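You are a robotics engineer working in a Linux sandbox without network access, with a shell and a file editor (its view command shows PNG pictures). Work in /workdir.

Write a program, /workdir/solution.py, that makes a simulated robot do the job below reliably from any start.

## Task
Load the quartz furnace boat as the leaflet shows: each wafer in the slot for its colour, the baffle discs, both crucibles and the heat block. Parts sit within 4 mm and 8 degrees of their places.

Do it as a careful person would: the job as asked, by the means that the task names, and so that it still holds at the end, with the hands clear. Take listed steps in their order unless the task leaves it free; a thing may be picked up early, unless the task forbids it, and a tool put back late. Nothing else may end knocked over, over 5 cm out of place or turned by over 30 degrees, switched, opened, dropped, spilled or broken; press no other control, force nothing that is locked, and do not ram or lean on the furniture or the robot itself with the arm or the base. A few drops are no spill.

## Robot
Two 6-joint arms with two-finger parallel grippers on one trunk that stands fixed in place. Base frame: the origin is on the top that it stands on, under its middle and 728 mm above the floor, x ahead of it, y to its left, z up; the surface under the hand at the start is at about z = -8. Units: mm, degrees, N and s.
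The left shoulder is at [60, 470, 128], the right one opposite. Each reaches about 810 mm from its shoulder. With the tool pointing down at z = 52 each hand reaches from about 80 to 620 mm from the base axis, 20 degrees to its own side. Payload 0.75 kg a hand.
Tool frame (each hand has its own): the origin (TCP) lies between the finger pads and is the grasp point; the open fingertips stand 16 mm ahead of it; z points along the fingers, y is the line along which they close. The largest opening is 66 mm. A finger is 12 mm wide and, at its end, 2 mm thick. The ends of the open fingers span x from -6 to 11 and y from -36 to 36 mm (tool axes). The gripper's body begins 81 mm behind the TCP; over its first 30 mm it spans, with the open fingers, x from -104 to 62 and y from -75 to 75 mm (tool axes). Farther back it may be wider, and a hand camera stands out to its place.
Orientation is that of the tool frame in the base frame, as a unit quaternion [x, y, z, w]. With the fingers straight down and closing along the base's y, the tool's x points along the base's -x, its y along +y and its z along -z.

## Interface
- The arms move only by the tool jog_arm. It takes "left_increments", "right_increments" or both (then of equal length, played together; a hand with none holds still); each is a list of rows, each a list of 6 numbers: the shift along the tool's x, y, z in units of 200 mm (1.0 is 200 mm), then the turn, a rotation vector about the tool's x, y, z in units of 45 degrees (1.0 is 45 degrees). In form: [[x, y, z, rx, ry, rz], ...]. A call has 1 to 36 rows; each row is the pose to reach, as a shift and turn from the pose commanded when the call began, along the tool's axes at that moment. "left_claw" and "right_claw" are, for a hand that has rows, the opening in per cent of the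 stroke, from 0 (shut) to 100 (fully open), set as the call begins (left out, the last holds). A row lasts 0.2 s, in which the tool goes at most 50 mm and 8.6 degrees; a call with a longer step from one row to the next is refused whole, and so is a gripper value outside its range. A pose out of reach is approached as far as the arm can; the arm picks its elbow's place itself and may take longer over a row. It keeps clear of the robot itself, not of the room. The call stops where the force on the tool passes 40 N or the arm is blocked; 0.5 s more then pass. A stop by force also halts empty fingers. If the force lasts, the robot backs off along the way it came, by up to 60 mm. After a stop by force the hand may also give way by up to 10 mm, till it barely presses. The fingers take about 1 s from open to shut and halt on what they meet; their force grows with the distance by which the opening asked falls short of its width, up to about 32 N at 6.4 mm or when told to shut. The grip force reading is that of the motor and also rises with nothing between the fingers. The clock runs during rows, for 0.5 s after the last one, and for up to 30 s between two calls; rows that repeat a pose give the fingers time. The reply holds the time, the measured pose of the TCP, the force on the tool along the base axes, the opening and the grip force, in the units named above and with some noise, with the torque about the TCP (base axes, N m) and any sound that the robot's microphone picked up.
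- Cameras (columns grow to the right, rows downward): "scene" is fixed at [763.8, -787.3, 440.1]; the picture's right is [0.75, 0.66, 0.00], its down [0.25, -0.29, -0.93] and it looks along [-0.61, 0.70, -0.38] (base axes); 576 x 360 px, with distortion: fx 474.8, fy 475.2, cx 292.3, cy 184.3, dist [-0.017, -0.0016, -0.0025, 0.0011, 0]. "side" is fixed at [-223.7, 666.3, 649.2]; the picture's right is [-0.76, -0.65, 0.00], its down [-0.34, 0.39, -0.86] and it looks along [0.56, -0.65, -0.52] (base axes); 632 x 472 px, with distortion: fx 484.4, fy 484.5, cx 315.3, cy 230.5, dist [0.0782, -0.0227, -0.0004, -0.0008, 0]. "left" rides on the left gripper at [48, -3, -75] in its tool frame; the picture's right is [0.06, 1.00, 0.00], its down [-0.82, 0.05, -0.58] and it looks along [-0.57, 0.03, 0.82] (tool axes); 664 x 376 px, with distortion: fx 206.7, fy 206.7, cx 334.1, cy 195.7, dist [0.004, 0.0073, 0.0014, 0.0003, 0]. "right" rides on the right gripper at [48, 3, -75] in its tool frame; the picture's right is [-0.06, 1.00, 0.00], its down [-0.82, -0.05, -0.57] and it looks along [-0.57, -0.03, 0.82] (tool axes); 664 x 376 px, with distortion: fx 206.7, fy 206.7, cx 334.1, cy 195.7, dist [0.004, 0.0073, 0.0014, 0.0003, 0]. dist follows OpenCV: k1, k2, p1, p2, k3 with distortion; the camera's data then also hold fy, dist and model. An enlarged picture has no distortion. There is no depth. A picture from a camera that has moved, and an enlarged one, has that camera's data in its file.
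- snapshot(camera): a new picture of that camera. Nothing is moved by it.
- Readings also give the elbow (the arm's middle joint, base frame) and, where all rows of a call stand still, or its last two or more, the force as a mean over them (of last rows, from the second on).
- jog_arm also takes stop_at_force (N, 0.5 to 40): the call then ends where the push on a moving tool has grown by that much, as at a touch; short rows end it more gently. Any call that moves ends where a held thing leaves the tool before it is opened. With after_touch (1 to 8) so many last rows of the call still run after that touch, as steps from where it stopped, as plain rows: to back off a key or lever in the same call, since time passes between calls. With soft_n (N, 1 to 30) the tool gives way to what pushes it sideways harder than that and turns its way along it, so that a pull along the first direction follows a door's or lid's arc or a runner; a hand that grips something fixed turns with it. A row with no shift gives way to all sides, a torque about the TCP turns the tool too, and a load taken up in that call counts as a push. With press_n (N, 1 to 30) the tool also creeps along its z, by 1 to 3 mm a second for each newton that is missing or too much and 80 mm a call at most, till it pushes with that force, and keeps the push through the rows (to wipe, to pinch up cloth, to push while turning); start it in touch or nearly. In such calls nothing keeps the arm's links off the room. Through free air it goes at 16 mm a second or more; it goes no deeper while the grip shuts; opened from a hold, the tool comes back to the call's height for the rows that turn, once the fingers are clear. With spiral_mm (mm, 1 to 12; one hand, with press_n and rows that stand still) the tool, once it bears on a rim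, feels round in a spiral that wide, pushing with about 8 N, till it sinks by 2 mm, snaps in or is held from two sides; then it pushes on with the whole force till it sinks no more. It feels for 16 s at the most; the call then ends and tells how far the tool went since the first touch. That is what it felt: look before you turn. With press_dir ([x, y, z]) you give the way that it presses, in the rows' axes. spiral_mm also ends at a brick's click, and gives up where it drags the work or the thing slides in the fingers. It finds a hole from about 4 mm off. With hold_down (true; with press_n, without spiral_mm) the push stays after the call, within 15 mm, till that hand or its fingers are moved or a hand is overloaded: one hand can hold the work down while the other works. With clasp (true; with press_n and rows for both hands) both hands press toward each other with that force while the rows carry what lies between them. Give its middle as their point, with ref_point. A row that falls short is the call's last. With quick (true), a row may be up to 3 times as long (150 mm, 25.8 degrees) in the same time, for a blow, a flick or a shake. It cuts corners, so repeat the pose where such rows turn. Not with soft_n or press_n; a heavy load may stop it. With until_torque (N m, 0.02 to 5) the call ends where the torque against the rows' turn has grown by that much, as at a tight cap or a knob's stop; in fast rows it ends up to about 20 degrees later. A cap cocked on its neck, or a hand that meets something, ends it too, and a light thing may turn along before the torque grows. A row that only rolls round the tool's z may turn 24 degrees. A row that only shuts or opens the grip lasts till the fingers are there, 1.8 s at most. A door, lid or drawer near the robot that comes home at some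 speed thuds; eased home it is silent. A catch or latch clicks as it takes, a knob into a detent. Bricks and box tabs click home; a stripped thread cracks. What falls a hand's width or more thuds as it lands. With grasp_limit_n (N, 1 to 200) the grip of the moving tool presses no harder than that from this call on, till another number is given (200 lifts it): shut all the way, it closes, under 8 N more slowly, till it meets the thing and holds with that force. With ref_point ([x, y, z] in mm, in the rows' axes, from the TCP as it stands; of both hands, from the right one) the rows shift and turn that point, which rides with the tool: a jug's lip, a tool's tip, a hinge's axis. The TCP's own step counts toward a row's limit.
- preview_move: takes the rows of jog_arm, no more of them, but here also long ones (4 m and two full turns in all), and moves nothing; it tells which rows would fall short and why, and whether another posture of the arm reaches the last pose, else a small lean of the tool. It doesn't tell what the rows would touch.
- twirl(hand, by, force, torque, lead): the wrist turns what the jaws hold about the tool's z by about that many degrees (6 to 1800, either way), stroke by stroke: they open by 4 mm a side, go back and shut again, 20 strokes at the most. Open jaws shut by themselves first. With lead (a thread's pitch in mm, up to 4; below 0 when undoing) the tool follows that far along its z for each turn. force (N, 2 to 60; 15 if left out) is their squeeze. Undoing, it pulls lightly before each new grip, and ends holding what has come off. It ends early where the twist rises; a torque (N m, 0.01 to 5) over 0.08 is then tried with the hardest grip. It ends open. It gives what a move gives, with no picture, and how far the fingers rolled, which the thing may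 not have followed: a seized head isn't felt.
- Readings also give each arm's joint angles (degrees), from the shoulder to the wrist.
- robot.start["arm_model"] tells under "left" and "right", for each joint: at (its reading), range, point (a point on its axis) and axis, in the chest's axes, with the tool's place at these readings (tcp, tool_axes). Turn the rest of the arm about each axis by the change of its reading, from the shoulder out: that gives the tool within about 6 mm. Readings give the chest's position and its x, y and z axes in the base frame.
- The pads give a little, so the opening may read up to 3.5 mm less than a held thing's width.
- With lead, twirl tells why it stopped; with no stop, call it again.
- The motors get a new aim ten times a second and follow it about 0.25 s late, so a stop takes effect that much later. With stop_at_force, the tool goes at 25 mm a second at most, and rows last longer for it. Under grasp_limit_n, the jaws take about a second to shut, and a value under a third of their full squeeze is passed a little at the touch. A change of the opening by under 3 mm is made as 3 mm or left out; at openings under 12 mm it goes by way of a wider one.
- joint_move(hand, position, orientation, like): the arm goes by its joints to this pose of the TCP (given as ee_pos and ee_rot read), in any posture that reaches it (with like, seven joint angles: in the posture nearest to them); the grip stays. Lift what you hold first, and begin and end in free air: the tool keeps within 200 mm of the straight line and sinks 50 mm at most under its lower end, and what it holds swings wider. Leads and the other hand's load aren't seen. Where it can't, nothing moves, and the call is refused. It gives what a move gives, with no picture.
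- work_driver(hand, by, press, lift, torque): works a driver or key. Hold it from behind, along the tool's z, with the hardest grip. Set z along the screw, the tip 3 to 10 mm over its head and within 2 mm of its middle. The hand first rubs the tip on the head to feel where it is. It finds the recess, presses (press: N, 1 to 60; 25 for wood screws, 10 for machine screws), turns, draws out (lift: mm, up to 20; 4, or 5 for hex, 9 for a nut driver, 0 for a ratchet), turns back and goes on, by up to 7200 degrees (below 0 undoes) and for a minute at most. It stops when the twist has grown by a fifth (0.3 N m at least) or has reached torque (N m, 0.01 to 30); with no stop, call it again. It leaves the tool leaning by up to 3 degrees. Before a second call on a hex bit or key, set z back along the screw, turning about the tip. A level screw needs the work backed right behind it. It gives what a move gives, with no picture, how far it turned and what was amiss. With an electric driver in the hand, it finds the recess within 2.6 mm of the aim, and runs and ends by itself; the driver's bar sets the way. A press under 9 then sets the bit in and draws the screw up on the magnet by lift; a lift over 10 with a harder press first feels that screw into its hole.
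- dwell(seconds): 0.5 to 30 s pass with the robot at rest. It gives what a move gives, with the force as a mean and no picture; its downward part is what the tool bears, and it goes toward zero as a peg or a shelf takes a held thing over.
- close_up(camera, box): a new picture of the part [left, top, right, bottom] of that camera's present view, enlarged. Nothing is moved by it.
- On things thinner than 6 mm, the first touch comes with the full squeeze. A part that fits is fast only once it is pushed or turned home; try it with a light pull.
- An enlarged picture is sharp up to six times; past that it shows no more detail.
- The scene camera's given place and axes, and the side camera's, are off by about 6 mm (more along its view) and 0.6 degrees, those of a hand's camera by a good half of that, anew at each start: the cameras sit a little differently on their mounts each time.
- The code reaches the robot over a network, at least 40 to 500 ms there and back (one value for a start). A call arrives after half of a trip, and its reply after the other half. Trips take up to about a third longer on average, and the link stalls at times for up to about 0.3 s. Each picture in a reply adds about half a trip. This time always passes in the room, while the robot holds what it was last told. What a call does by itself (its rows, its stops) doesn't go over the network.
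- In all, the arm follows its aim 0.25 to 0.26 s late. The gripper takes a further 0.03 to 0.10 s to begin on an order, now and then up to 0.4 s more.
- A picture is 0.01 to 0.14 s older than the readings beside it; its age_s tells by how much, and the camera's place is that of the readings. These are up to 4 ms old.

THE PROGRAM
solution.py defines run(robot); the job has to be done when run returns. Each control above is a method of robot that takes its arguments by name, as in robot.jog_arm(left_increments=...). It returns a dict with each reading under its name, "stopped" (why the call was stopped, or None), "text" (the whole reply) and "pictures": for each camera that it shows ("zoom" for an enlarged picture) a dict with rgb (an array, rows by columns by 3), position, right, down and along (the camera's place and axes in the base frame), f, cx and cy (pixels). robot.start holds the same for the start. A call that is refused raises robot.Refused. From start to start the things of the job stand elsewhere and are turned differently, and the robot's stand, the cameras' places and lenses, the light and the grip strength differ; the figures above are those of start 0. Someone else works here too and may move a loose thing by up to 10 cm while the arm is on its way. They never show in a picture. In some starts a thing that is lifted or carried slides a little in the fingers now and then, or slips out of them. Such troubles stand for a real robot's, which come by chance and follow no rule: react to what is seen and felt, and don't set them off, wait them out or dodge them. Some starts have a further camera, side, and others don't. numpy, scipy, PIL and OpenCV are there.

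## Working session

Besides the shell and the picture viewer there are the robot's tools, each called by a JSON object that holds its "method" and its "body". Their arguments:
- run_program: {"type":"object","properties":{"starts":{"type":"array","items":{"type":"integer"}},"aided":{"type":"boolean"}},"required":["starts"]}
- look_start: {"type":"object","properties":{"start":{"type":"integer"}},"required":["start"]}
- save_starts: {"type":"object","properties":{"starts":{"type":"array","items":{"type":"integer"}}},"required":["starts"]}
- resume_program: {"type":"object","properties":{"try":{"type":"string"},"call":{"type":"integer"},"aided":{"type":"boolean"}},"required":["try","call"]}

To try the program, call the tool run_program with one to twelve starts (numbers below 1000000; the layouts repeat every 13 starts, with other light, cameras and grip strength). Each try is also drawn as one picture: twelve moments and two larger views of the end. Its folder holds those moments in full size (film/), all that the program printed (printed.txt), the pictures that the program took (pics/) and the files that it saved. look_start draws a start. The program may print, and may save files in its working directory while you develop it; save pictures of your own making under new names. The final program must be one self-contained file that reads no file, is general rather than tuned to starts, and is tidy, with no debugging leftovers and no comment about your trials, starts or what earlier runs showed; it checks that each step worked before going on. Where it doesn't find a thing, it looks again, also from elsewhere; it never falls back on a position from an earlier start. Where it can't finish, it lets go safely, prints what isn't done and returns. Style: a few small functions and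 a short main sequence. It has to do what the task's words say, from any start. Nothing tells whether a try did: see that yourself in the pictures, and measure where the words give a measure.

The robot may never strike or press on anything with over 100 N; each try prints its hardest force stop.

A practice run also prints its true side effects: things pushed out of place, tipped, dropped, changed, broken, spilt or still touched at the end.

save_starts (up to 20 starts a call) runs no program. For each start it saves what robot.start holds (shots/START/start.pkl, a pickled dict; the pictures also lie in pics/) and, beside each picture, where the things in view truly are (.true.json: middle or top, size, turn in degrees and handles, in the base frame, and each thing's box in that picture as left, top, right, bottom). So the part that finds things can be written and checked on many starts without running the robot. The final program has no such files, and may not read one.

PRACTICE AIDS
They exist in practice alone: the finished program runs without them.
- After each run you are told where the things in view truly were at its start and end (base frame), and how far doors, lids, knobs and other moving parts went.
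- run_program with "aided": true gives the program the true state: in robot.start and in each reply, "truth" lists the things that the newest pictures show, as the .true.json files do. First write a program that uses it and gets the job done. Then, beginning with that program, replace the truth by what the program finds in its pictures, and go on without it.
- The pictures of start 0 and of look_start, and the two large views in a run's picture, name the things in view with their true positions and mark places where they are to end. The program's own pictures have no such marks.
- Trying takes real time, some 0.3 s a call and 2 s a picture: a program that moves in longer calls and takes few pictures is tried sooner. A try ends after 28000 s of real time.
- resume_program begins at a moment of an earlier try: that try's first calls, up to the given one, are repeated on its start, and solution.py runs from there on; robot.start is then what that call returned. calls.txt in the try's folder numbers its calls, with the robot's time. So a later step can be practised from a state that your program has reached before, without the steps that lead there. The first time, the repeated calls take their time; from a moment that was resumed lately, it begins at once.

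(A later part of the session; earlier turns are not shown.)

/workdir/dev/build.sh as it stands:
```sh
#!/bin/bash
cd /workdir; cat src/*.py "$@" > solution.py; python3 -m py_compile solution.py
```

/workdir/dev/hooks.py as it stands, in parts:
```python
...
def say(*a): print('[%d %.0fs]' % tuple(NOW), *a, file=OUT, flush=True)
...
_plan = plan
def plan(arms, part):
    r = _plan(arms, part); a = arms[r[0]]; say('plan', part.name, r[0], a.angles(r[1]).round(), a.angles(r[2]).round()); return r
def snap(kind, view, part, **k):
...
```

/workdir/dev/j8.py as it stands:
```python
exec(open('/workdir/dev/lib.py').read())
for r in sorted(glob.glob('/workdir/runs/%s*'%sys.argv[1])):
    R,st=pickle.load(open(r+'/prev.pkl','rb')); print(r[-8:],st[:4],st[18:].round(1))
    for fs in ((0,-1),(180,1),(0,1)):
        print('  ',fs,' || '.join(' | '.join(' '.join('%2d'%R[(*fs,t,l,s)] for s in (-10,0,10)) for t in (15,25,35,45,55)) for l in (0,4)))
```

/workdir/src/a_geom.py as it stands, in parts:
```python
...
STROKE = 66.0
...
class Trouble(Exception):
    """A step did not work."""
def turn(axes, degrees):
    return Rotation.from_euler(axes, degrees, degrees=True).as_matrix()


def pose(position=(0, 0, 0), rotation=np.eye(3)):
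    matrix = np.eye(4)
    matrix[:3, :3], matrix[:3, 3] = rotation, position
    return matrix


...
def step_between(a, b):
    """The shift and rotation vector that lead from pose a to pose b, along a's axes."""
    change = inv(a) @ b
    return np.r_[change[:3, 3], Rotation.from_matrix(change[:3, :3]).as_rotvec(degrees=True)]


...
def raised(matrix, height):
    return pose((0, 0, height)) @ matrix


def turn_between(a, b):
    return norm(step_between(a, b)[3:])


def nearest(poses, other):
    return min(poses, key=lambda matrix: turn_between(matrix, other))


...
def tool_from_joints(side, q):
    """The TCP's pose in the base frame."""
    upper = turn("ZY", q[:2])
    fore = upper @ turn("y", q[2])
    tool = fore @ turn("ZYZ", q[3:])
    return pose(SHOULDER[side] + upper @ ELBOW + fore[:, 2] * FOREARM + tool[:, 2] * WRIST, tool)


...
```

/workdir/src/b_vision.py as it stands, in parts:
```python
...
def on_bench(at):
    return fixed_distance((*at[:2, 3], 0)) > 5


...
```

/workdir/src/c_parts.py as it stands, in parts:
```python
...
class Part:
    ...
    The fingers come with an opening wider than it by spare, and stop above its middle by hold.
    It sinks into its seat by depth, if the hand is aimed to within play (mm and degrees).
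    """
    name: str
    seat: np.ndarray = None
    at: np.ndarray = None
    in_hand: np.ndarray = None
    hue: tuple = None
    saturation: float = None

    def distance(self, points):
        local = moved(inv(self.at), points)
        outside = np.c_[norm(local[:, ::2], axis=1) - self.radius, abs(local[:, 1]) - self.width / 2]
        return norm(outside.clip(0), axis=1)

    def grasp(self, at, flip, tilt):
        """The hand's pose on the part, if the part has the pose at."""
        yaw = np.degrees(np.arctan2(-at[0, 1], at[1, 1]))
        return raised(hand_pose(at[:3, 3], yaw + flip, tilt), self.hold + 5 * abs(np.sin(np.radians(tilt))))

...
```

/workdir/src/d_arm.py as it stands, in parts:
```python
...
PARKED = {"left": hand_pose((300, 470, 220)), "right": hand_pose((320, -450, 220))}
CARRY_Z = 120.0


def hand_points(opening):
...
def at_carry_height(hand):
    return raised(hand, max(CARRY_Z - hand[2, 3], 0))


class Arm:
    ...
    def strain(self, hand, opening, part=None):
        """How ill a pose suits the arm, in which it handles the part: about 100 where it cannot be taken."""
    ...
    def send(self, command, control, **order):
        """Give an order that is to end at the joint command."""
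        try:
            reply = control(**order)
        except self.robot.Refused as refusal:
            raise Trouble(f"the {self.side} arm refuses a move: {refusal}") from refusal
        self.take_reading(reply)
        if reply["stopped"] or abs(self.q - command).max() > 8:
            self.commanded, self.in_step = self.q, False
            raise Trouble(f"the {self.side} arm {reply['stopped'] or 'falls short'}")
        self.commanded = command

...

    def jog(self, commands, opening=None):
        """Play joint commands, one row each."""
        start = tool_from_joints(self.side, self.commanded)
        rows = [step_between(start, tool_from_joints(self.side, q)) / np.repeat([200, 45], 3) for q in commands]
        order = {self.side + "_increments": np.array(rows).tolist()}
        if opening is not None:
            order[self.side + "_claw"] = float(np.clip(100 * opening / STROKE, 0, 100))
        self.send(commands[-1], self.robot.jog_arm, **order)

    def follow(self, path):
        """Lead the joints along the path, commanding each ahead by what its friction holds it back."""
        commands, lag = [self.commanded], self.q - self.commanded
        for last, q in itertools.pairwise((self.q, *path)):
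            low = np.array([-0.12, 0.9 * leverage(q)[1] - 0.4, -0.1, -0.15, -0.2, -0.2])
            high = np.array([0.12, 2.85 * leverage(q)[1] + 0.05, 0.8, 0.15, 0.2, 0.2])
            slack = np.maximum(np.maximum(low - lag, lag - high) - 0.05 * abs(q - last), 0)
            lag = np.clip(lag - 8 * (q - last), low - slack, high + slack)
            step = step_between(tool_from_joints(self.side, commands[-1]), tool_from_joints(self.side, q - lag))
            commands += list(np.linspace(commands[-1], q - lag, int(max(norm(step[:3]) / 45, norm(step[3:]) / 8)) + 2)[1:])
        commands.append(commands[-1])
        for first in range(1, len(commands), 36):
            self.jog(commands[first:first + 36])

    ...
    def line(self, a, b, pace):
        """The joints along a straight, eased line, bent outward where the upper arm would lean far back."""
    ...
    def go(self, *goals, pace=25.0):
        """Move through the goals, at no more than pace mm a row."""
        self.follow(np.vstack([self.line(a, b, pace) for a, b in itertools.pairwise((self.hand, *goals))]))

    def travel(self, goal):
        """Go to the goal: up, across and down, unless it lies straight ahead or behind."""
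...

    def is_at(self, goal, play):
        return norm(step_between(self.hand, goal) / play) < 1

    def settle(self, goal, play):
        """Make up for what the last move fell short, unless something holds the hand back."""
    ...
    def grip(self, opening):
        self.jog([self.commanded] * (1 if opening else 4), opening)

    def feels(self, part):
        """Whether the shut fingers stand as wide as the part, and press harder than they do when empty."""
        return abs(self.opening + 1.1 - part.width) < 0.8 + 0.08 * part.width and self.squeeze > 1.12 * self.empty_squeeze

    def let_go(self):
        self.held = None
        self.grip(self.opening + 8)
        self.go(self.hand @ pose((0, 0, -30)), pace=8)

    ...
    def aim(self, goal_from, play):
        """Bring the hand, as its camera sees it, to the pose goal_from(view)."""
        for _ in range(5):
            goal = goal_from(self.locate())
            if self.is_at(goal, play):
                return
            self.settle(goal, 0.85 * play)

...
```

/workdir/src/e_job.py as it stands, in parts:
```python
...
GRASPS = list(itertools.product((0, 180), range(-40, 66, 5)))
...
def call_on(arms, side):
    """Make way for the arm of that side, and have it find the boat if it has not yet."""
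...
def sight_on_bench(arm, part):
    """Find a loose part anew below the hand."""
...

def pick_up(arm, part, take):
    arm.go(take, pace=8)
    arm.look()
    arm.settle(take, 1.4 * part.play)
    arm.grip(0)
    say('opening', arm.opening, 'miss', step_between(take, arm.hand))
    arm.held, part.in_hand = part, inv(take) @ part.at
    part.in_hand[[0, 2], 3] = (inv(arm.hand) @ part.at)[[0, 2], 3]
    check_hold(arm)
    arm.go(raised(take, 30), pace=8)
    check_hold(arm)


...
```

{"method": "run_program", "body": {"starts": [113,9,22,35,48], "aided": true}}

```text
start 113: the program ran to its end; ended at 70 s after 112 calls; force stops 0; side effects: none; picture: runs/019_start113/film.png
truly, at the start (base frame, mm): coated wafer middle [232.0, 129.0, 26.0], turned -4.0 degrees; dummy wafer middle [261.0, 127.0, 26.0], turned -4.0 degrees; baffle disc middle [291.0, 125.0, 26.0], turned -4.0 degrees; coated wafer middle [321.0, 123.0, 26.0], turned -4.0 degrees; coated wafer middle [351.0, 121.0, 26.0], turned -4.0 degrees; coated wafer middle [192.0, -480.0, 26.0], turned -4.0 degrees; coated wafer middle [222.0, -482.0, 26.0], turned -4.0 degrees; baffle disc middle [252.0, -484.0, 26.0], turned -4.0 degrees; coated wafer middle [282.0, -486.0, 26.0], turned -4.0 degrees; dummy wafer middle [312.0, -488.0, 26.0], turned -4.0 degrees; sulfur crucible middle [154.0, -167.0, 2.0], turned 109.0 degrees; oxide crucible middle [351.0, -253.0, 2.0], turned 133.0 degrees; heat block middle [395.0, -338.0, 15.0], turned -119.0 degrees; quartz boat middle [287.0, -180.0, 14.0], turned -94.0 degrees; furnace boat leaflet middle [617.0, -156.0, 124.0], turned -96.0 degrees; eroded target middle [282.0, 366.0, 19.0], turned -94.0 degrees
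truly, at the end (base frame, mm): coated wafer middle [232.0, 129.0, 26.0], turned -4.0 degrees; dummy wafer middle [261.0, 127.0, 26.0], turned -4.0 degrees; baffle disc middle [291.0, 125.0, 26.0], turned -4.0 degrees; coated wafer middle [321.0, 123.0, 26.0], turned -4.0 degrees; coated wafer middle [351.0, 121.0, 26.0], turned -4.0 degrees; coated wafer middle [192.0, -480.0, 26.0], turned -4.0 degrees; coated wafer middle [222.0, -482.0, 26.0], turned -4.0 degrees; baffle disc middle [252.0, -484.0, 26.0], turned -4.0 degrees; coated wafer middle [282.0, -486.0, 26.0], turned -4.0 degrees; dummy wafer middle [312.0, -488.0, 26.0], turned -4.0 degrees; sulfur crucible middle [154.0, -167.0, 2.0], turned 109.0 degrees; oxide crucible middle [351.0, -253.0, 2.0], turned 133.0 degrees; heat block middle [395.0, -338.0, 15.0], turned -119.0 degrees; ground shield middle [303.0, 535.0, 46.0], turned -94.0 degrees; quartz boat middle [287.0, -180.0, 14.0], turned -94.0 degrees; eroded target middle [282.0, 366.0, 19.0], turned -94.0 degrees

start 9: the program ran to its end; ended at 58 s after 112 calls; force stops 0; side effects: none; picture: runs/019_start9/film.png
truly, at the start (base frame, mm): coated wafer middle [231.0, 129.0, 27.0], turned -4.0 degrees; dummy wafer middle [261.0, 127.0, 27.0], turned -4.0 degrees; baffle disc middle [291.0, 125.0, 27.0], turned -4.0 degrees; coated wafer middle [321.0, 123.0, 27.0], turned -4.0 degrees; coated wafer middle [351.0, 121.0, 27.0], turned -4.0 degrees; coated wafer middle [192.0, -480.0, 27.0], turned -4.0 degrees; coated wafer middle [222.0, -482.0, 27.0], turned -4.0 degrees; baffle disc middle [252.0, -484.0, 27.0], turned -4.0 degrees; coated wafer middle [282.0, -485.0, 27.0], turned -4.0 degrees;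 dummy wafer middle [312.0, -487.0, 27.0], turned -4.0 degrees; sulfur crucible middle [154.0, -167.0, 3.0], turned 109.0 degrees; oxide crucible middle [351.0, -253.0, 3.0], turned 133.0 degrees; heat block middle [395.0, -337.0, 15.0], turned -119.0 degrees; gun chimney middle [303.0, 535.0, 87.0], turned -94.0 degrees; ground shield middle [303.0, 535.0, 47.0], turned -94.0 degrees; eroded target middle [282.0, 366.0, 20.0], turned -94.0 degrees
truly, at the end (base frame, mm): coated wafer middle [231.0, 129.0, 27.0], turned -4.0 degrees; dummy wafer middle [261.0, 127.0, 27.0], turned -4.0 degrees; baffle disc middle [291.0, 125.0, 27.0], turned -4.0 degrees; coated wafer middle [321.0, 123.0, 27.0], turned -4.0 degrees; coated wafer middle [351.0, 121.0, 27.0], turned -4.0 degrees; coated wafer middle [192.0, -480.0, 27.0], turned -4.0 degrees; coated wafer middle [222.0, -482.0, 27.0], turned -4.0 degrees; baffle disc middle [252.0, -484.0, 27.0], turned -4.0 degrees; coated wafer middle [282.0, -485.0, 27.0], turned -4.0 degrees; dummy wafer middle [312.0, -487.0, 27.0], turned -4.0 degrees; sulfur crucible middle [154.0, -167.0, 3.0], turned 109.0 degrees; oxide crucible middle [351.0, -253.0, 3.0], turned 133.0 degrees; heat block middle [395.0, -337.0, 15.0], turned -119.0 degrees; gun chimney middle [303.0, 535.0, 87.0], turned -94.0 degrees; ground shield middle [303.0, 535.0, 47.0], turned -94.0 degrees; quartz boat middle [287.0, -180.0, 15.0], turned -94.0 degrees

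start 22: the program ran to its end; ended at 71 s after 112 calls; force stops 0; side effects: none; picture: runs/019_start22/film.png
truly, at the start (base frame, mm): coated wafer middle [231.0, 129.0, 26.0], turned -4.0 degrees; dummy wafer middle [261.0, 127.0, 26.0], turned -4.0 degrees; baffle disc middle [291.0, 125.0, 26.0], turned -4.0 degrees; coated wafer middle [321.0, 123.0, 26.0], turned -4.0 degrees; coated wafer middle [351.0, 121.0, 26.0], turned -4.0 degrees; coated wafer middle [192.0, -480.0, 26.0], turned -4.0 degrees; coated wafer middle [222.0, -482.0, 26.0], turned -4.0 degrees; baffle disc middle [252.0, -484.0, 26.0], turned -4.0 degrees; coated wafer middle [282.0, -485.0, 26.0], turned -4.0 degrees; dummy wafer middle [312.0, -487.0, 26.0], turned -4.0 degrees; sulfur crucible middle [154.0, -167.0, 2.0], turned 109.0 degrees; oxide crucible middle [351.0, -253.0, 2.0], turned 133.0 degrees; heat block middle [395.0, -337.0, 14.0], turned -119.0 degrees; gun chimney middle [303.0, 535.0, 86.0], turned -94.0 degrees; ground shield middle [303.0, 535.0, 46.0], turned -94.0 degrees; eroded target middle [282.0, 366.0, 19.0], turned -94.0 degrees
truly, at the end (base frame, mm): coated wafer middle [231.0, 129.0, 26.0], turned -4.0 degrees; dummy wafer middle [261.0, 127.0, 26.0], turned -4.0 degrees; baffle disc middle [291.0, 125.0, 26.0], turned -4.0 degrees; coated wafer middle [321.0, 123.0, 26.0], turned -4.0 degrees; coated wafer middle [351.0, 121.0, 26.0], turned -4.0 degrees; coated wafer middle [192.0, -480.0, 26.0], turned -4.0 degrees; coated wafer middle [222.0, -482.0, 26.0], turned -4.0 degrees; baffle disc middle [252.0, -484.0, 26.0], turned -4.0 degrees; coated wafer middle [282.0, -485.0, 26.0], turned -4.0 degrees;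 dummy wafer middle [312.0, -487.0, 26.0], turned -4.0 degrees; sulfur crucible middle [154.0, -167.0, 2.0], turned 109.0 degrees; oxide crucible middle [351.0, -253.0, 2.0], turned 133.0 degrees; heat block middle [395.0, -337.0, 14.0], turned -119.0 degrees; gun chimney middle [303.0, 535.0, 86.0], turned -94.0 degrees; ground shield middle [303.0, 535.0, 46.0], turned -94.0 degrees; quartz boat middle [287.0, -180.0, 14.0], turned -94.0 degrees

start 35: the program ran to its end; ended at 75 s after 112 calls; force stops 0; side effects: none; picture: runs/019_start35/film.png
truly, at the start (base frame, mm): coated wafer middle [231.0, 129.0, 27.0], turned -4.0 degrees; dummy wafer middle [261.0, 127.0, 27.0], turned -4.0 degrees; baffle disc middle [291.0, 125.0, 27.0], turned -4.0 degrees; coated wafer middle [321.0, 123.0, 27.0], turned -4.0 degrees; coated wafer middle [351.0, 121.0, 27.0], turned -4.0 degrees; coated wafer middle [192.0, -480.0, 27.0], turned -4.0 degrees; coated wafer middle [222.0, -482.0, 27.0], turned -4.0 degrees; baffle disc middle [252.0, -484.0, 27.0], turned -4.0 degrees; coated wafer middle [282.0, -485.0, 27.0], turned -4.0 degrees; dummy wafer middle [312.0, -487.0, 27.0], turned -4.0 degrees; sulfur crucible middle [154.0, -167.0, 3.0], turned 109.0 degrees; oxide crucible middle [351.0, -253.0, 3.0], turned 133.0 degrees; heat block middle [395.0, -337.0, 15.0], turned -119.0 degrees; quartz boat middle [287.0, -180.0, 15.0], turned -94.0 degrees; furnace boat leaflet middle [617.0, -156.0, 124.0], turned -96.0 degrees; eroded target middle [282.0, 366.0, 20.0], turned -94.0 degrees
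truly, at the end (base frame, mm): coated wafer middle [231.0, 129.0, 27.0], turned -4.0 degrees; dummy wafer middle [261.0, 127.0, 27.0], turned -4.0 degrees; baffle disc middle [291.0, 125.0, 27.0], turned -4.0 degrees; coated wafer middle [321.0, 123.0, 27.0], turned -4.0 degrees; coated wafer middle [351.0, 121.0, 27.0], turned -4.0 degrees; coated wafer middle [192.0, -480.0, 27.0], turned -4.0 degrees; coated wafer middle [222.0, -482.0, 27.0], turned -4.0 degrees; baffle disc middle [252.0, -484.0, 27.0], turned -4.0 degrees; coated wafer middle [282.0, -485.0, 27.0], turned -4.0 degrees; dummy wafer middle [312.0, -487.0, 27.0], turned -4.0 degrees; sulfur crucible middle [154.0, -167.0, 3.0], turned 109.0 degrees; oxide crucible middle [351.0, -253.0, 3.0], turned 133.0 degrees; heat block middle [395.0, -337.0, 15.0], turned -119.0 degrees; gun chimney middle [303.0, 535.0, 87.0], turned -94.0 degrees; ground shield middle [303.0, 535.0, 47.0], turned -94.0 degrees; quartz boat middle [287.0, -180.0, 15.0], turned -94.0 degrees

start 48: the program ran to its end; ended at 55 s after 112 calls; force stops 0; side effects: none; picture: runs/019_start48/film.png
truly, at the start (base frame, mm): coated wafer middle [231.0, 129.0, 26.0], turned -4.0 degrees; dummy wafer middle [261.0, 127.0, 26.0], turned -4.0 degrees; baffle disc middle [291.0, 125.0, 26.0], turned -4.0 degrees; coated wafer middle [321.0, 123.0, 26.0], turned -4.0 degrees; coated wafer middle [351.0, 121.0, 26.0], turned -4.0 degrees; coated wafer middle [222.0, -482.0, 26.0], turned -4.0 degrees; baffle disc middle [252.0, -484.0, 26.0], turned -4.0 degrees; coated wafer middle [282.0, -485.0, 26.0], turned -4.0 degrees; dummy wafer middle [312.0, -487.0, 26.0], turned -4.0 degrees; sulfur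 crucible middle [154.0, -167.0, 2.0], turned 109.0 degrees; oxide crucible middle [351.0, -253.0, 2.0], turned 133.0 degrees; heat block middle [395.0, -337.0, 14.0], turned -119.0 degrees; gun chimney middle [303.0, 535.0, 86.0], turned -94.0 degrees; ground shield middle [303.0, 535.0, 46.0], turned -94.0 degrees; eroded target middle [282.0, 366.0, 19.0], turned -94.0 degrees; magnetron leaflet middle [671.0, 512.0, 123.0], turned -94.0 degrees
truly, at the end (base frame, mm): coated wafer middle [231.0, 129.0, 26.0], turned -4.0 degrees; dummy wafer middle [261.0, 127.0, 26.0], turned -4.0 degrees; baffle disc middle [291.0, 125.0, 26.0], turned -4.0 degrees; coated wafer middle [321.0, 123.0, 26.0], turned -4.0 degrees; coated wafer middle [351.0, 121.0, 26.0], turned -4.0 degrees; coated wafer middle [192.0, -480.0, 26.0], turned -4.0 degrees; coated wafer middle [222.0, -482.0, 26.0], turned -4.0 degrees; baffle disc middle [252.0, -484.0, 26.0], turned -4.0 degrees; coated wafer middle [282.0, -485.0, 26.0], turned -4.0 degrees; dummy wafer middle [312.0, -487.0, 26.0], turned -4.0 degrees; sulfur crucible middle [154.0, -167.0, 2.0], turned 109.0 degrees; oxide crucible middle [351.0, -253.0, 2.0], turned 133.0 degrees; heat block middle [395.0, -337.0, 14.0], turned -119.0 degrees; gun chimney middle [303.0, 535.0, 86.0], turned -94.0 degrees; ground shield middle [303.0, 535.0, 46.0], turned -94.0 degrees; quartz boat middle [287.0, -180.0, 14.0], turned -94.0 degrees
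```

```bash
cd /workdir && python3 dev/j8.py 019; grep -h -m1 "OK" runs/019*/dev.txt | cut -c1-250 | head -2
```

```text
start113 [ 279.46 -177.71   -7.91   -3.66] [ 1.4  0.2  0.3 -0.2  0.1 -0.1 -0.4 -0.3  0.3  2.   1.5 -1.  -0.1  0.1]
   (0, -1) 18 19 19 | 27 29 28 | 30 28 33 | 25 31 32 | 30 31 25 ||  9  8  0 | 20 20 16 | 23 16 22 | 14 20 22 | 21 21 19
   (180, 1) 18 18 19 | 19 21 20 | 29 29 32 | 25 28 31 | 28 30 29 ||  8  8  6 |  8  8  9 | 21 16 20 | 15 20 24 | 16 21 19
   (0, 1) 44 99 99 | 99 99 99 | 99 99 99 | 99 99 99 | 99 99 99 || 32 36 36 | 37 37 99 | 99 99 99 | 99 99 99 | 99 99 99
_start22 [ 278.62 -176.64   -8.87   -3.38] [ 1.6  0.3  0.2 -0.1 -0.  -0.1 -0.3 -0.3  0.3  2.   1.4 -1.  -0.1  0. ]
   (0, -1) 19 22 20 | 27 28 26 | 29 27 31 | 25 30 31 | 29 29 25 || 10 11  5 | 19 19 15 | 19 16 21 | 12 19 19 | 21 20 20
   (180, 1) 21 22 21 | 23 24 23 | 29 29 31 | 24 29 31 | 28 30 27 || 11 11 11 | 11 13 11 | 20 14 19 | 13 19 22 | 16 21 18
   (0, 1) 99 99 99 | 99 99 99 | 99 99 99 | 99 99 99 | 99 99 99 || 33 35 36 | 39 39 99 | 99 99 99 | 99 99 99 | 99 99 99
_start35 [ 280.71 -177.64   -7.99   -3.77] [ 1.1  0.3  0.1 -0.2  0.  -0.1 -0.5 -0.2  0.2  2.   1.4 -1.  -0.1  0.1]
   (0, -1) 16 18 18 | 26 28 26 | 29 26 32 | 22 28 31 | 28 29 25 ||  8  6  0 | 19 19 14 | 21 14 21 | 12 19 21 | 21 21 18
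   (180, 1) 18 18 19 | 19 21 20 | 29 28 30 | 24 28 31 | 28 30 29 ||  8  8  6 |  8  8  9 | 21 16 20 | 15 20 24 | 16 20 19
   (0, 1) 42 99 99 | 99 99 99 | 99 99 99 | 99 99 99 | 99 99 99 || 32 35 35 | 37 37 99 | 99 99 99 | 99 99 99 | 99 99 99
_start48 [ 280.38 -177.49   -8.97   -3.72] [ 1.2  0.1 -0.  -0.2  0.1 -0.1 -0.5 -0.2  0.1  2.   1.4 -0.9 -0.1  0.1]
   (0, -1) 19 20 20 | 29 29 29 | 31 29 34 | 25 31 32 | 30 31 26 ||  9  9  4 | 21 21 17 | 23 17 24 | 14 21 22 | 23 21 20
   (180, 1) 19 19 20 | 20 23 21 | 30 29 33 | 24 28 31 | 29 30 29 ||  9  9  8 |  8  8  9 | 21 16 21 | 15 21 24 | 16 21 19
   (0, 1) 99 99 99 | 99 99 99 | 99 99 99 | 99 99 99 | 99 99 99 || 33 37 37 | 39 39 99 | 99 99 99 | 99 99 99 | 99 99 99
9_start9 [ 279.88 -177.63   -7.86   -3.65] [ 1.5  0.2  0.1 -0.  -0.  -0.1 -0.5 -0.2  0.2  2.1  1.5 -1.  -0.1  0.1]
   (0, -1) 19 20 20 | 26 28 26 | 29 26 31 | 24 29 31 | 29 29 25 || 10 10  6 | 19 19 14 | 19 14 19 | 11 19 21 | 21 20 19
   (180, 1) 20 20 21 | 25 28 27 | 29 29 30 | 25 29 31 | 28 30 29 || 11 11 11 | 13 14 11 | 20 16 19 | 14 19 22 | 16 21 19
   (0, 1) 99 99 99 | 99 99 99 | 99 99 99 | 99 99 99 | 99 99 99 || 33 36 36 | 39 39 99 | 99 99 99 | 99 99 99 | 99 99 99
[22 56s] OK every row is in reach
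[22 57s] OK every row is in reach
```

```bash
cd /workdir
cat > solution.py <<'E'
def run(robot):
    def g(o, n=4):
        r = robot.jog_arm(right_increments=[[0] * 6] * n, right_claw=o / .66); return r['right_opening'], r['right_gripper_force']
    print([g(0) for _ in range(4)], g(9), g(0), g(0), g(14), g(0), g(0))
E
```

```text
(no output)
```

{"method": "resume_program", "body": {"try": "017_start113", "call": 36, "aided": true}}

```text
start 113: the program ran to its end; ended at 92 s after 10 calls; force stops 0; side effects: fb disc3 is still touched; picture: runs/020_start113/film.png
truly, at the start (base frame, mm): coated wafer middle [232.0, 129.0, 26.0], turned -4.0 degrees; dummy wafer middle [261.0, 127.0, 26.0], turned -4.0 degrees; baffle disc middle [291.0, 125.0, 26.0], turned -4.0 degrees; coated wafer middle [321.0, 123.0, 26.0], turned -4.0 degrees; coated wafer middle [351.0, 121.0, 26.0], turned -4.0 degrees; coated wafer middle [192.0, -480.0, 26.0], turned -4.0 degrees; coated wafer middle [222.0, -482.0, 26.0], turned -4.0 degrees; baffle disc middle [252.0, -484.0, 26.0], turned -4.0 degrees; coated wafer middle [282.0, -486.0, 26.0], turned -4.0 degrees; dummy wafer middle [312.0, -488.0, 26.0], turned -4.0 degrees; sulfur crucible middle [154.0, -167.0, 2.0], turned 109.0 degrees; oxide crucible middle [351.0, -253.0, 2.0], turned 133.0 degrees; heat block middle [395.0, -338.0, 15.0], turned -119.0 degrees; quartz boat middle [287.0, -180.0, 14.0], turned -94.0 degrees; furnace boat leaflet middle [617.0, -156.0, 124.0], turned -96.0 degrees; eroded target middle [282.0, 366.0, 19.0], turned -94.0 degrees
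truly, at the end (base frame, mm): coated wafer middle [231.0, 129.0, 26.0], turned -4.0 degrees; dummy wafer middle [261.0, 127.0, 26.0], turned -4.0 degrees; baffle disc middle [291.0, 125.0, 26.0], turned -4.0 degrees; coated wafer middle [321.0, 123.0, 26.0], turned -4.0 degrees; coated wafer middle [351.0, 121.0, 26.0], turned -4.0 degrees; coated wafer middle [192.0, -480.0, 26.0], turned -4.0 degrees; coated wafer middle [222.0, -482.0, 26.0], turned -4.0 degrees; baffle disc middle [252.0, -484.0, 26.0], turned -4.0 degrees; coated wafer middle [282.0, -486.0, 26.0], turned -4.0 degrees; dummy wafer middle [312.0, -488.0, 26.0], turned -4.0 degrees; sulfur crucible middle [154.0, -167.0, 2.0], turned 109.0 degrees; oxide crucible middle [351.0, -253.0, 2.0], turned 133.0 degrees; heat block middle [395.0, -338.0, 15.0], turned -119.0 degrees; gun chimney middle [303.0, 535.0, 86.0], turned -94.0 degrees; ground shield middle [303.0, 535.0, 46.0], turned -94.0 degrees; eroded target middle [282.0, 366.0, 19.0], turned -94.0 degrees
[(0.0, 27.8), (0.0, 27.9), (0.0, 28.1), (0.0, 27.7)] (10.1, 0.1) (0.0, 30.9) (0.0, 30.5) (14.0, 0.1) (0.0, 30.4) (0.0, 30.6)
```

```bash
cd /workdir && python3 - <<'E'
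p='src/d_arm.py'; s=open(p).read()
s=s.replace("self.squeeze > 1.12 * self.empty_squeeze","self.squeeze > self.empty_squeeze + 1.4")
s=s.replace('''        if reply["stopped"] or abs(self.q - command).max() > 8:''','''        if reply["stopped"] or "out of reach" in reply["text"] or abs(self.q - command).max() > 8:''')
a=s.index('    def jog(self'); b=s.index('    def follow(self')
s=s[:a]+'''    def rows(self, commands):
        start = tool_from_joints(self.side, self.commanded)
        steps = [step_between(start, tool_from_joints(self.side, q)) for q in commands]
        return {self.side + "_increments": (steps / np.repeat([200, 45], 3)).tolist()}

    def jog(self, commands, opening=None):
        """Play joint commands, one row each."""
        claw = {} if opening is None else {self.side + "_claw": float(np.clip(100 * opening / STROKE, 0, 100))}
        self.send(commands[-1], self.robot.jog_arm, **self.rows(commands), **claw)

'''+s[b:]
s=s.replace('''    def is_at(self, goal, play):''','''    def reaches(self, goal):
        """Whether the robot, by its own preview, can travel to the goal with the fingers as they are."""
        across = self.line(at_carry_height(self.hand), at_carry_height(goal), 25)
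        down = self.line(at_carry_height(goal), goal, 50)
        return "fall short" not in self.robot.preview_move(**self.rows([*across[::4], *down]))["text"]

    def is_at(self, goal, play):''')
s=s.replace('''    def feels(self, part):''','''    def shut(self):
        """Shut the fingers, and do so once more if they take hold only weakly."""
        opening = self.opening
        self.grip(0)
        if self.squeeze < self.empty_squeeze + 3.5:
            self.grip(opening)
            self.grip(0)

    def feels(self, part):''')
open(p,'w').write(s)

p='src/c_parts.py'; s=open(p).read()
s=s.replace('''    saturation: float = None
''','''    saturation: float = None
    grasps_tried: tuple = ()
''')
open(p,'w').write(s)

p='src/e_job.py'; s=open(p).read()
a=s.index('def plan(arms, part):'); b=s.index('def pick_up')
s=s[:a]+'''# Ways to fit a grasp into a tight place: the share of the spare opening, a lean (degrees) and a rise (mm).
EASINGS = [(1.0, 0, 0), (0.5, 0, 0), (0.5, 3, 0), (0.5, -3, 0), (0.45, 4, 4), (0.45, -4, 4)]


def grasp_options(arm, part):
    """Each way for the arm to move the part: its cost, the arm's side, and its poses on the part there and in its seat."""
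    def rated(at, opening, tilt_cost):
        for flip, tilt in GRASPS:
            hand = part.grasp(at, flip, tilt)
            passed = hand, at_carry_height(hand), at_carry_height(hand @ STAND_OFF)
            yield max(arm.strain(each, opening, part) for each in passed) + tilt_cost * abs(tilt), flip, tilt, hand

    gives = sorted(rated(part.seat, part.width + 7, 1.4))
    for cost, _, tilt, take in rated(part.at, part.width + part.spare, 0.4):
        cost += 0.03 * turn_between(arm.hand, take) + 15 * sum(turn_between(take, old) < 8 for old in part.grasps_tried)
        yield next((cost + seat_cost, arm.side, take, give) for seat_cost, seat_flip, seat_tilt, give in gives
                   if (seat_tilt == tilt if isinstance(part, Crucible) else seat_flip == 0))


def plan(arms, part):
    """Ready the arm that moves the part with least strain; give it and its two poses on the part."""
    options = sorted((option for arm in arms.values() for option in grasp_options(arm, part)), key=lambda option: option[0])
    for (share, lean, rise), (cost, side, take, give) in itertools.product(EASINGS, options):
        if cost < options[0][0] + 25:
            arm, opening = call_on(arms, side), part.width + share * part.spare
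            if abs(arm.opening - opening) > 3:
                arm.grip(opening)
            take = raised(part.at @ pose(rotation=turn("x", lean)) @ inv(part.at) @ take, rise)
            if arm.reaches(raised(take, -3)):
                say('easing', share, lean, rise, cost - options[0][0])
                part.grasps_tried += (take,)
                return arm, take, give
    raise Trouble("no hand reaches it")


def approach(arms, part):
    """Bring a hand over the part, following it if it has been moved; give the arm and its two poses on the part."""
    for _ in range(4):
        arm, take, give = plan(arms, part)
        if not on_bench(part.at):
            arm.travel(take @ STAND_OFF)
            arm.aim(lambda view: take @ STAND_OFF, 1.6 * part.play)
            return arm, take, give
        for height in (50, 0):
            arm.travel(raised(take @ STAND_OFF, height))
            on_part, last = inv(part.at) @ take, take
            sight_on_bench(arm, part)
            take = nearest([part.at @ pose(rotation=turn("z", flip)) @ on_part for flip in (0, 180)], last)
            if norm(step_between(last, take)) > 18:
                break
        else:
            arm.settle(take @ STAND_OFF, 1.6 * part.play)
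            return arm, take, give
    raise Trouble("it does not stay in one place")


'''+s[b:]
s=s.replace('''    arm.grip(0)
    say('opening\'''','''    arm.shut()
    say('opening\'''')
open(p,'w').write(s)
p='src/d_arm.py'; s=open(p).read()
s=s.replace("CARRY_Z = 120.0\n","CARRY_Z = 120.0\nSTAND_OFF = pose((0, 0, -30))\n")
s=s.replace("self.go(self.hand @ pose((0, 0, -30)), pace=8)","self.go(self.hand @ STAND_OFF, pace=8)")
open(p,'w').write(s)
p='dev/hooks.py'; s=open(p).read()
s=s.replace("a = arms[r[0]]; say('plan', part.name, r[0],","a = r[0]; say('plan', part.name, a.side, a.opening,")
open(p,'w').write(s)
E
grep -n "abs(arm.opening - opening)" src/e_job.py; dev/build.sh dev/hooks.py
```

```text
160:            if abs(arm.opening - opening) > 3:
```

```bash
cd /workdir && sed -i 's/(0.45, 4, 4), (0.45, -4, 4)/(0.5, 4, 4), (0.5, -4, 4)/' src/e_job.py && dev/build.sh dev/hooks.py
```

```text
(no output)
```

{"method": "run_program", "body": {"starts": [113,22,115,128,130,133], "aided": true}}

```text
start 113: the program ran to its end; ended at 652 s after 412 calls; force stops 0; side effects: none; picture: runs/021_start113/film.png
truly, at the start (base frame, mm): coated wafer middle [232.0, 129.0, 26.0], turned -4.0 degrees; dummy wafer middle [261.0, 127.0, 26.0], turned -4.0 degrees; baffle disc middle [291.0, 125.0, 26.0], turned -4.0 degrees; coated wafer middle [321.0, 123.0, 26.0], turned -4.0 degrees; coated wafer middle [351.0, 121.0, 26.0], turned -4.0 degrees; coated wafer middle [192.0, -480.0, 26.0], turned -4.0 degrees; coated wafer middle [222.0, -482.0, 26.0], turned -4.0 degrees; baffle disc middle [252.0, -484.0, 26.0], turned -4.0 degrees; coated wafer middle [282.0, -486.0, 26.0], turned -4.0 degrees; dummy wafer middle [312.0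, -488.0, 26.0], turned -4.0 degrees; sulfur crucible middle [154.0, -167.0, 2.0], turned 109.0 degrees; oxide crucible middle [351.0, -253.0, 2.0], turned 133.0 degrees; heat block middle [395.0, -338.0, 15.0], turned -119.0 degrees; quartz boat middle [287.0, -180.0, 14.0], turned -94.0 degrees; furnace boat leaflet middle [617.0, -156.0, 124.0], turned -96.0 degrees; eroded target middle [282.0, 366.0, 19.0], turned -94.0 degrees
truly, at the end (base frame, mm): coated wafer middle [281.0, -273.0, 32.0], turned -93.0 degrees; dummy wafer middle [289.0, -140.0, 32.0], turned -94.0 degrees; baffle disc middle [291.0, -119.0, 32.0], turned 86.0 degrees; coated wafer middle [282.0, -250.0, 32.0], turned -94.0 degrees; coated wafer middle [284.0, -228.0, 32.0], turned 87.0 degrees; coated wafer middle [285.0, -207.0, 32.0], turned 86.0 degrees; coated wafer middle [288.0, -162.0, 32.0], turned 86.0 degrees; baffle disc middle [278.0, -317.0, 32.0], turned 86.0 degrees; coated wafer middle [286.0, -184.0, 32.0], turned 86.0 degrees; dummy wafer middle [279.0, -295.0, 32.0], turned 86.0 degrees; sulfur crucible middle [298.0, -14.0, 14.0], turned 86.0 degrees; oxide crucible middle [294.0, -70.0, 14.0], turned -94.0 degrees; heat block middle [275.0, -356.0, 27.0], turned 86.0 degrees; ground shield middle [303.0, 535.0, 46.0], turned -94.0 degrees; eroded target middle [282.0, 366.0, 19.0], turned -94.0 degrees; quartz boat middle [287.0, -181.0, 14.0], turned -94.0 degrees

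start 22: the program ran to its end; ended at 683 s after 416 calls; force stops 0; side effects: none; picture: runs/021_start22/film.png
truly, at the start (base frame, mm): coated wafer middle [231.0, 129.0, 26.0], turned -4.0 degrees; dummy wafer middle [261.0, 127.0, 26.0], turned -4.0 degrees; baffle disc middle [291.0, 125.0, 26.0], turned -4.0 degrees; coated wafer middle [321.0, 123.0, 26.0], turned -4.0 degrees; coated wafer middle [351.0, 121.0, 26.0], turned -4.0 degrees; coated wafer middle [192.0, -480.0, 26.0], turned -4.0 degrees; coated wafer middle [222.0, -482.0, 26.0], turned -4.0 degrees; baffle disc middle [252.0, -484.0, 26.0], turned -4.0 degrees; coated wafer middle [282.0, -485.0, 26.0], turned -4.0 degrees; dummy wafer middle [312.0, -487.0, 26.0], turned -4.0 degrees; sulfur crucible middle [154.0, -167.0, 2.0], turned 109.0 degrees; oxide crucible middle [351.0, -253.0, 2.0], turned 133.0 degrees; heat block middle [395.0, -337.0, 14.0], turned -119.0 degrees; gun chimney middle [303.0, 535.0, 86.0], turned -94.0 degrees; ground shield middle [303.0, 535.0, 46.0], turned -94.0 degrees; eroded target middle [282.0, 366.0, 19.0], turned -94.0 degrees
truly, at the end (base frame, mm): coated wafer middle [281.0, -272.0, 32.0], turned -94.0 degrees; dummy wafer middle [279.0, -294.0, 32.0], turned -94.0 degrees; baffle disc middle [291.0, -118.0, 32.0], turned 86.0 degrees; coated wafer middle [282.0, -250.0, 32.0], turned -94.0 degrees; coated wafer middle [284.0, -228.0, 32.0], turned 86.0 degrees; coated wafer middle [285.0, -206.0, 32.0], turned 86.0 degrees; coated wafer middle [288.0, -162.0, 32.0], turned -94.0 degrees; baffle disc middle [278.0, -316.0, 32.0], turned 86.0 degrees; coated wafer middle [286.0, -184.0, 32.0], turned 86.0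 degrees; dummy wafer middle [289.0, -141.0, 32.0], turned -94.0 degrees; sulfur crucible middle [298.0, -14.0, 14.0], turned 86.0 degrees; oxide crucible middle [294.0, -70.0, 14.0], turned -94.0 degrees; heat block middle [275.0, -356.0, 27.0], turned 86.0 degrees; gun chimney middle [303.0, 535.0, 86.0], turned -94.0 degrees; ground shield middle [303.0, 535.0, 46.0], turned -94.0 degrees; eroded target middle [282.0, 366.0, 19.0], turned -94.0 degrees

start 115: the program ran to its end; ended at 675 s after 418 calls; force stops 0; side effects: none; picture: runs/021_start115/film.png
truly, at the start (base frame, mm): coated wafer middle [240.0, 210.0, 35.0], turned 2.0 degrees; dummy wafer middle [270.0, 211.0, 35.0], turned 2.0 degrees; baffle disc middle [300.0, 213.0, 35.0], turned 2.0 degrees; coated wafer middle [330.0, 214.0, 35.0], turned 2.0 degrees; coated wafer middle [360.0, 215.0, 35.0], turned 2.0 degrees; coated wafer middle [266.0, -399.0, 35.0], turned 2.0 degrees; coated wafer middle [296.0, -398.0, 35.0], turned 2.0 degrees; baffle disc middle [326.0, -397.0, 35.0], turned 2.0 degrees; coated wafer middle [356.0, -395.0, 35.0], turned 2.0 degrees; dummy wafer middle [386.0, -394.0, 35.0], turned 2.0 degrees; sulfur crucible middle [447.0, -159.0, 11.0], turned -47.0 degrees; oxide crucible middle [181.0, -240.0, 11.0], turned 125.0 degrees; heat block middle [433.0, -73.0, 23.0], turned 169.0 degrees; quartz boat middle [328.0, -91.0, 23.0], turned -88.0 degrees; furnace boat leaflet middle [624.0, -82.0, 132.0], turned -80.0 degrees
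truly, at the end (base frame, mm): coated wafer middle [332.0, -183.0, 40.0], turned -88.0 degrees; dummy wafer middle [326.0, -51.0, 40.0], turned 93.0 degrees; baffle disc middle [325.0, -29.0, 40.0], turned 92.0 degrees; coated wafer middle [331.0, -161.0, 40.0], turned -88.0 degrees; coated wafer middle [330.0, -139.0, 40.0], turned -88.0 degrees; coated wafer middle [329.0, -117.0, 40.0], turned -88.0 degrees; coated wafer middle [327.0, -73.0, 40.0], turned -88.0 degrees; baffle disc middle [334.0, -227.0, 41.0], turned 92.0 degrees; coated wafer middle [328.0, -95.0, 41.0], turned -88.0 degrees; dummy wafer middle [333.0, -205.0, 41.0], turned -88.0 degrees; sulfur crucible middle [322.0, 76.0, 23.0], turned 92.0 degrees; oxide crucible middle [324.0, 19.0, 23.0], turned 92.0 degrees; heat block middle [335.0, -267.0, 36.0], turned 92.0 degrees; gun chimney middle [268.0, 622.0, 95.0], turned -88.0 degrees; eroded target middle [265.0, 451.0, 28.0], turned -88.0 degrees; ground shield middle [268.0, 622.0, 55.0], turned -88.0 degrees

start 128: the program ran to its end; ended at 639 s after 385 calls; force stops 0; side effects: none; picture: runs/021_start128/film.png
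truly, at the start (base frame, mm): coated wafer middle [240.0, 210.0, 26.0], turned 2.0 degrees; dummy wafer middle [270.0, 211.0, 26.0], turned 2.0 degrees; baffle disc middle [300.0, 213.0, 26.0], turned 2.0 degrees; coated wafer middle [330.0, 214.0, 26.0], turned 2.0 degrees; coated wafer middle [360.0, 215.0, 26.0], turned 2.0 degrees; coated wafer middle [266.0, -399.0, 26.0], turned 2.0 degrees; coated wafer middle [296.0, -398.0, 26.0], turned 2.0 degrees; baffle disc middle [326.0, -397.0, 26.0], turned 2.0 degrees; coated wafer middle [356.0, -396.0, 26.0], turned 2.0 degrees; dummy wafer middle [386.0, -394.0, 26.0], turned 2.0 degrees; sulfur crucible middle [447.0, -159.0, 2.0], turned -47.0 degrees; oxide crucible middle [181.0, -240.0, 2.0], turned 125.0 degrees; heat block middle [433.0, -73.0, 15.0], turned 169.0 degrees; quartz boat middle [328.0, -91.0, 14.0], turned -88.0 degrees; furnace boat leaflet middle [624.0, -82.0, 124.0], turned -80.0 degrees
truly, at the end (base frame, mm): coated wafer middle [332.0, -182.0, 32.0], turned -88.0 degrees; dummy wafer middle [333.0, -204.0, 32.0], turned -88.0 degrees; baffle disc middle [325.0, -29.0, 32.0], turned 92.0 degrees; coated wafer middle [331.0, -161.0, 32.0], turned -88.0 degrees; coated wafer middle [330.0, -139.0, 32.0], turned -88.0 degrees; coated wafer middle [329.0, -117.0, 32.0], turned -87.0 degrees; coated wafer middle [327.0, -73.0, 32.0], turned 92.0 degrees; baffle disc middle [334.0, -227.0, 32.0], turned 92.0 degrees; coated wafer middle [328.0, -95.0, 32.0], turned -88.0 degrees; dummy wafer middle [326.0, -51.0, 32.0], turned 93.0 degrees; sulfur crucible middle [321.0, 76.0, 14.0], turned 92.0 degrees; oxide crucible middle [323.0, 19.0, 14.0], turned 92.0 degrees; heat block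 middle [335.0, -266.0, 27.0], turned 92.0 degrees; eroded target middle [265.0, 451.0, 19.0], turned -88.0 degrees; quartz boat middle [328.0, -91.0, 14.0], turned -88.0 degrees; magnetron leaflet middle [636.0, 637.0, 124.0], turned -88.0 degrees

start 130: the program ran to its end; ended at 697 s after 373 calls; force stops 0; side effects: none; picture: runs/021_start130/film.png
truly, at the start (base frame, mm): coated wafer middle [221.0, 155.0, 35.0], turned 2.0 degrees; dummy wafer middle [250.0, 156.0, 35.0], turned 2.0 degrees; baffle disc middle [280.0, 157.0, 35.0], turned 2.0 degrees; coated wafer middle [310.0, 159.0, 35.0], turned 2.0 degrees; coated wafer middle [340.0, 160.0, 35.0], turned 2.0 degrees; coated wafer middle [244.0, -454.0, 35.0], turned 2.0 degrees; coated wafer middle [274.0, -453.0, 35.0], turned 2.0 degrees; baffle disc middle [304.0, -452.0, 35.0], turned 2.0 degrees; coated wafer middle [334.0, -451.0, 35.0], turned 2.0 degrees; dummy wafer middle [364.0, -450.0, 35.0], turned 2.0 degrees; sulfur crucible middle [426.0, -138.0, 11.0], turned 95.0 degrees; oxide crucible middle [85.0, 117.0, 11.0], turned -79.0 degrees; heat block middle [214.0, -302.0, 23.0], turned 83.0 degrees; gun chimney middle [249.0, 567.0, 95.0], turned -88.0 degrees; ground shield middle [249.0, 567.0, 55.0], turned -88.0 degrees; eroded target middle [246.0, 396.0, 28.0], turned -88.0 degrees
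truly, at the end (base frame, mm): coated wafer middle [311.0, -238.0, 41.0], turned 92.0 degrees; dummy wafer middle [306.0, -107.0, 41.0], turned -88.0 degrees; baffle disc middle [305.0, -84.0, 41.0], turned -88.0 degrees; coated wafer middle [310.0, -216.0, 41.0], turned -88.0 degrees; coated wafer middle [309.0, -194.0, 41.0], turned -88.0 degrees; coated wafer middle [308.0, -172.0, 41.0], turned -88.0 degrees; coated wafer middle [307.0, -128.0, 41.0], turned -88.0 degrees; baffle disc middle [313.0, -283.0, 41.0], turned 92.0 degrees; coated wafer middle [308.0, -150.0, 41.0], turned -88.0 degrees; dummy wafer middle [312.0, -261.0, 41.0], turned -88.0 degrees; sulfur crucible middle [302.0, 19.0, 23.0], turned -88.0 degrees; oxide crucible middle [303.0, -36.0, 23.0], turned 93.0 degrees; heat block middle [314.0, -322.0, 36.0], turned -88.0 degrees; gun chimney middle [249.0, 567.0, 95.0], turned -88.0 degrees; ground shield middle [249.0, 567.0, 55.0], turned -88.0 degrees; eroded target middle [246.0, 396.0, 28.0], turned -88.0 degrees

start 133: the program ran to its end; ended at 819 s after 413 calls; force stops 0; side effects: none; picture: runs/021_start133/film.png
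truly, at the start (base frame, mm): coated wafer middle [233.0, 187.0, 26.0], turned -1.0 degrees; dummy wafer middle [263.0, 186.0, 26.0], turned -1.0 degrees; baffle disc middle [293.0, 186.0, 26.0], turned -1.0 degrees; coated wafer middle [323.0, 186.0, 26.0], turned -1.0 degrees; coated wafer middle [353.0, 185.0, 26.0], turned -1.0 degrees; coated wafer middle [226.0, -423.0, 26.0], turned -1.0 degrees; coated wafer middle [256.0, -424.0, 26.0], turned -1.0 degrees; baffle disc middle [286.0, -424.0, 26.0], turned -1.0 degrees; coated wafer middle [316.0, -424.0, 26.0], turned -1.0 degrees; dummy wafer middle [346.0, -425.0, 26.0], turned -1.0 degrees; sulfur crucible middle [410.0, 236.0, 2.0], turned 162.0 degrees; oxide crucible middle [206.0, -241.0, 2.0], turned 45.0 degrees; heat block middle [156.0, -154.0, 14.0], turned -32.0 degrees; quartz boat middle [304.0, -119.0, 14.0], turned -91.0 degrees; furnace boat leaflet middle [585.0, -191.0, 124.0], turned -93.0 degrees
truly, at the end (base frame, mm): coated wafer middle [303.0, -211.0, 32.0], turned -91.0 degrees; dummy wafer middle [305.0, -79.0, 32.0], turned -91.0 degrees; baffle disc middle [305.0, -57.0, 32.0], turned 89.0 degrees; coated wafer middle [304.0, -189.0, 32.0], turned -91.0 degrees; coated wafer middle [304.0, -167.0, 32.0], turned -91.0 degrees; coated wafer middle [304.0, -145.0, 32.0], turned -91.0 degrees; coated wafer middle [305.0, -101.0, 32.0], turned 89.0 degrees; baffle disc middle [303.0, -255.0, 32.0], turned -91.0 degrees; coated wafer middle [304.0, -123.0, 32.0], turned -91.0 degrees; dummy wafer middle [303.0, -233.0, 32.0], turned -91.0 degrees; sulfur crucible middle [306.0, 47.0, 14.0], turned -91.0 degrees; oxide crucible middle [307.0, -8.0, 14.0], turned 89.0 degrees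; heat block middle [302.0, -294.0, 27.0], turned -91.0 degrees; eroded target middle [270.0, 426.0, 19.0], turned -91.0 degrees; quartz boat middle [304.0, -119.0, 14.0], turned -91.0 degrees; furnace boat leaflet middle [585.0, -191.0, 124.0], turned -93.0 degrees
sulfur crucible: it is not in the fingers
```

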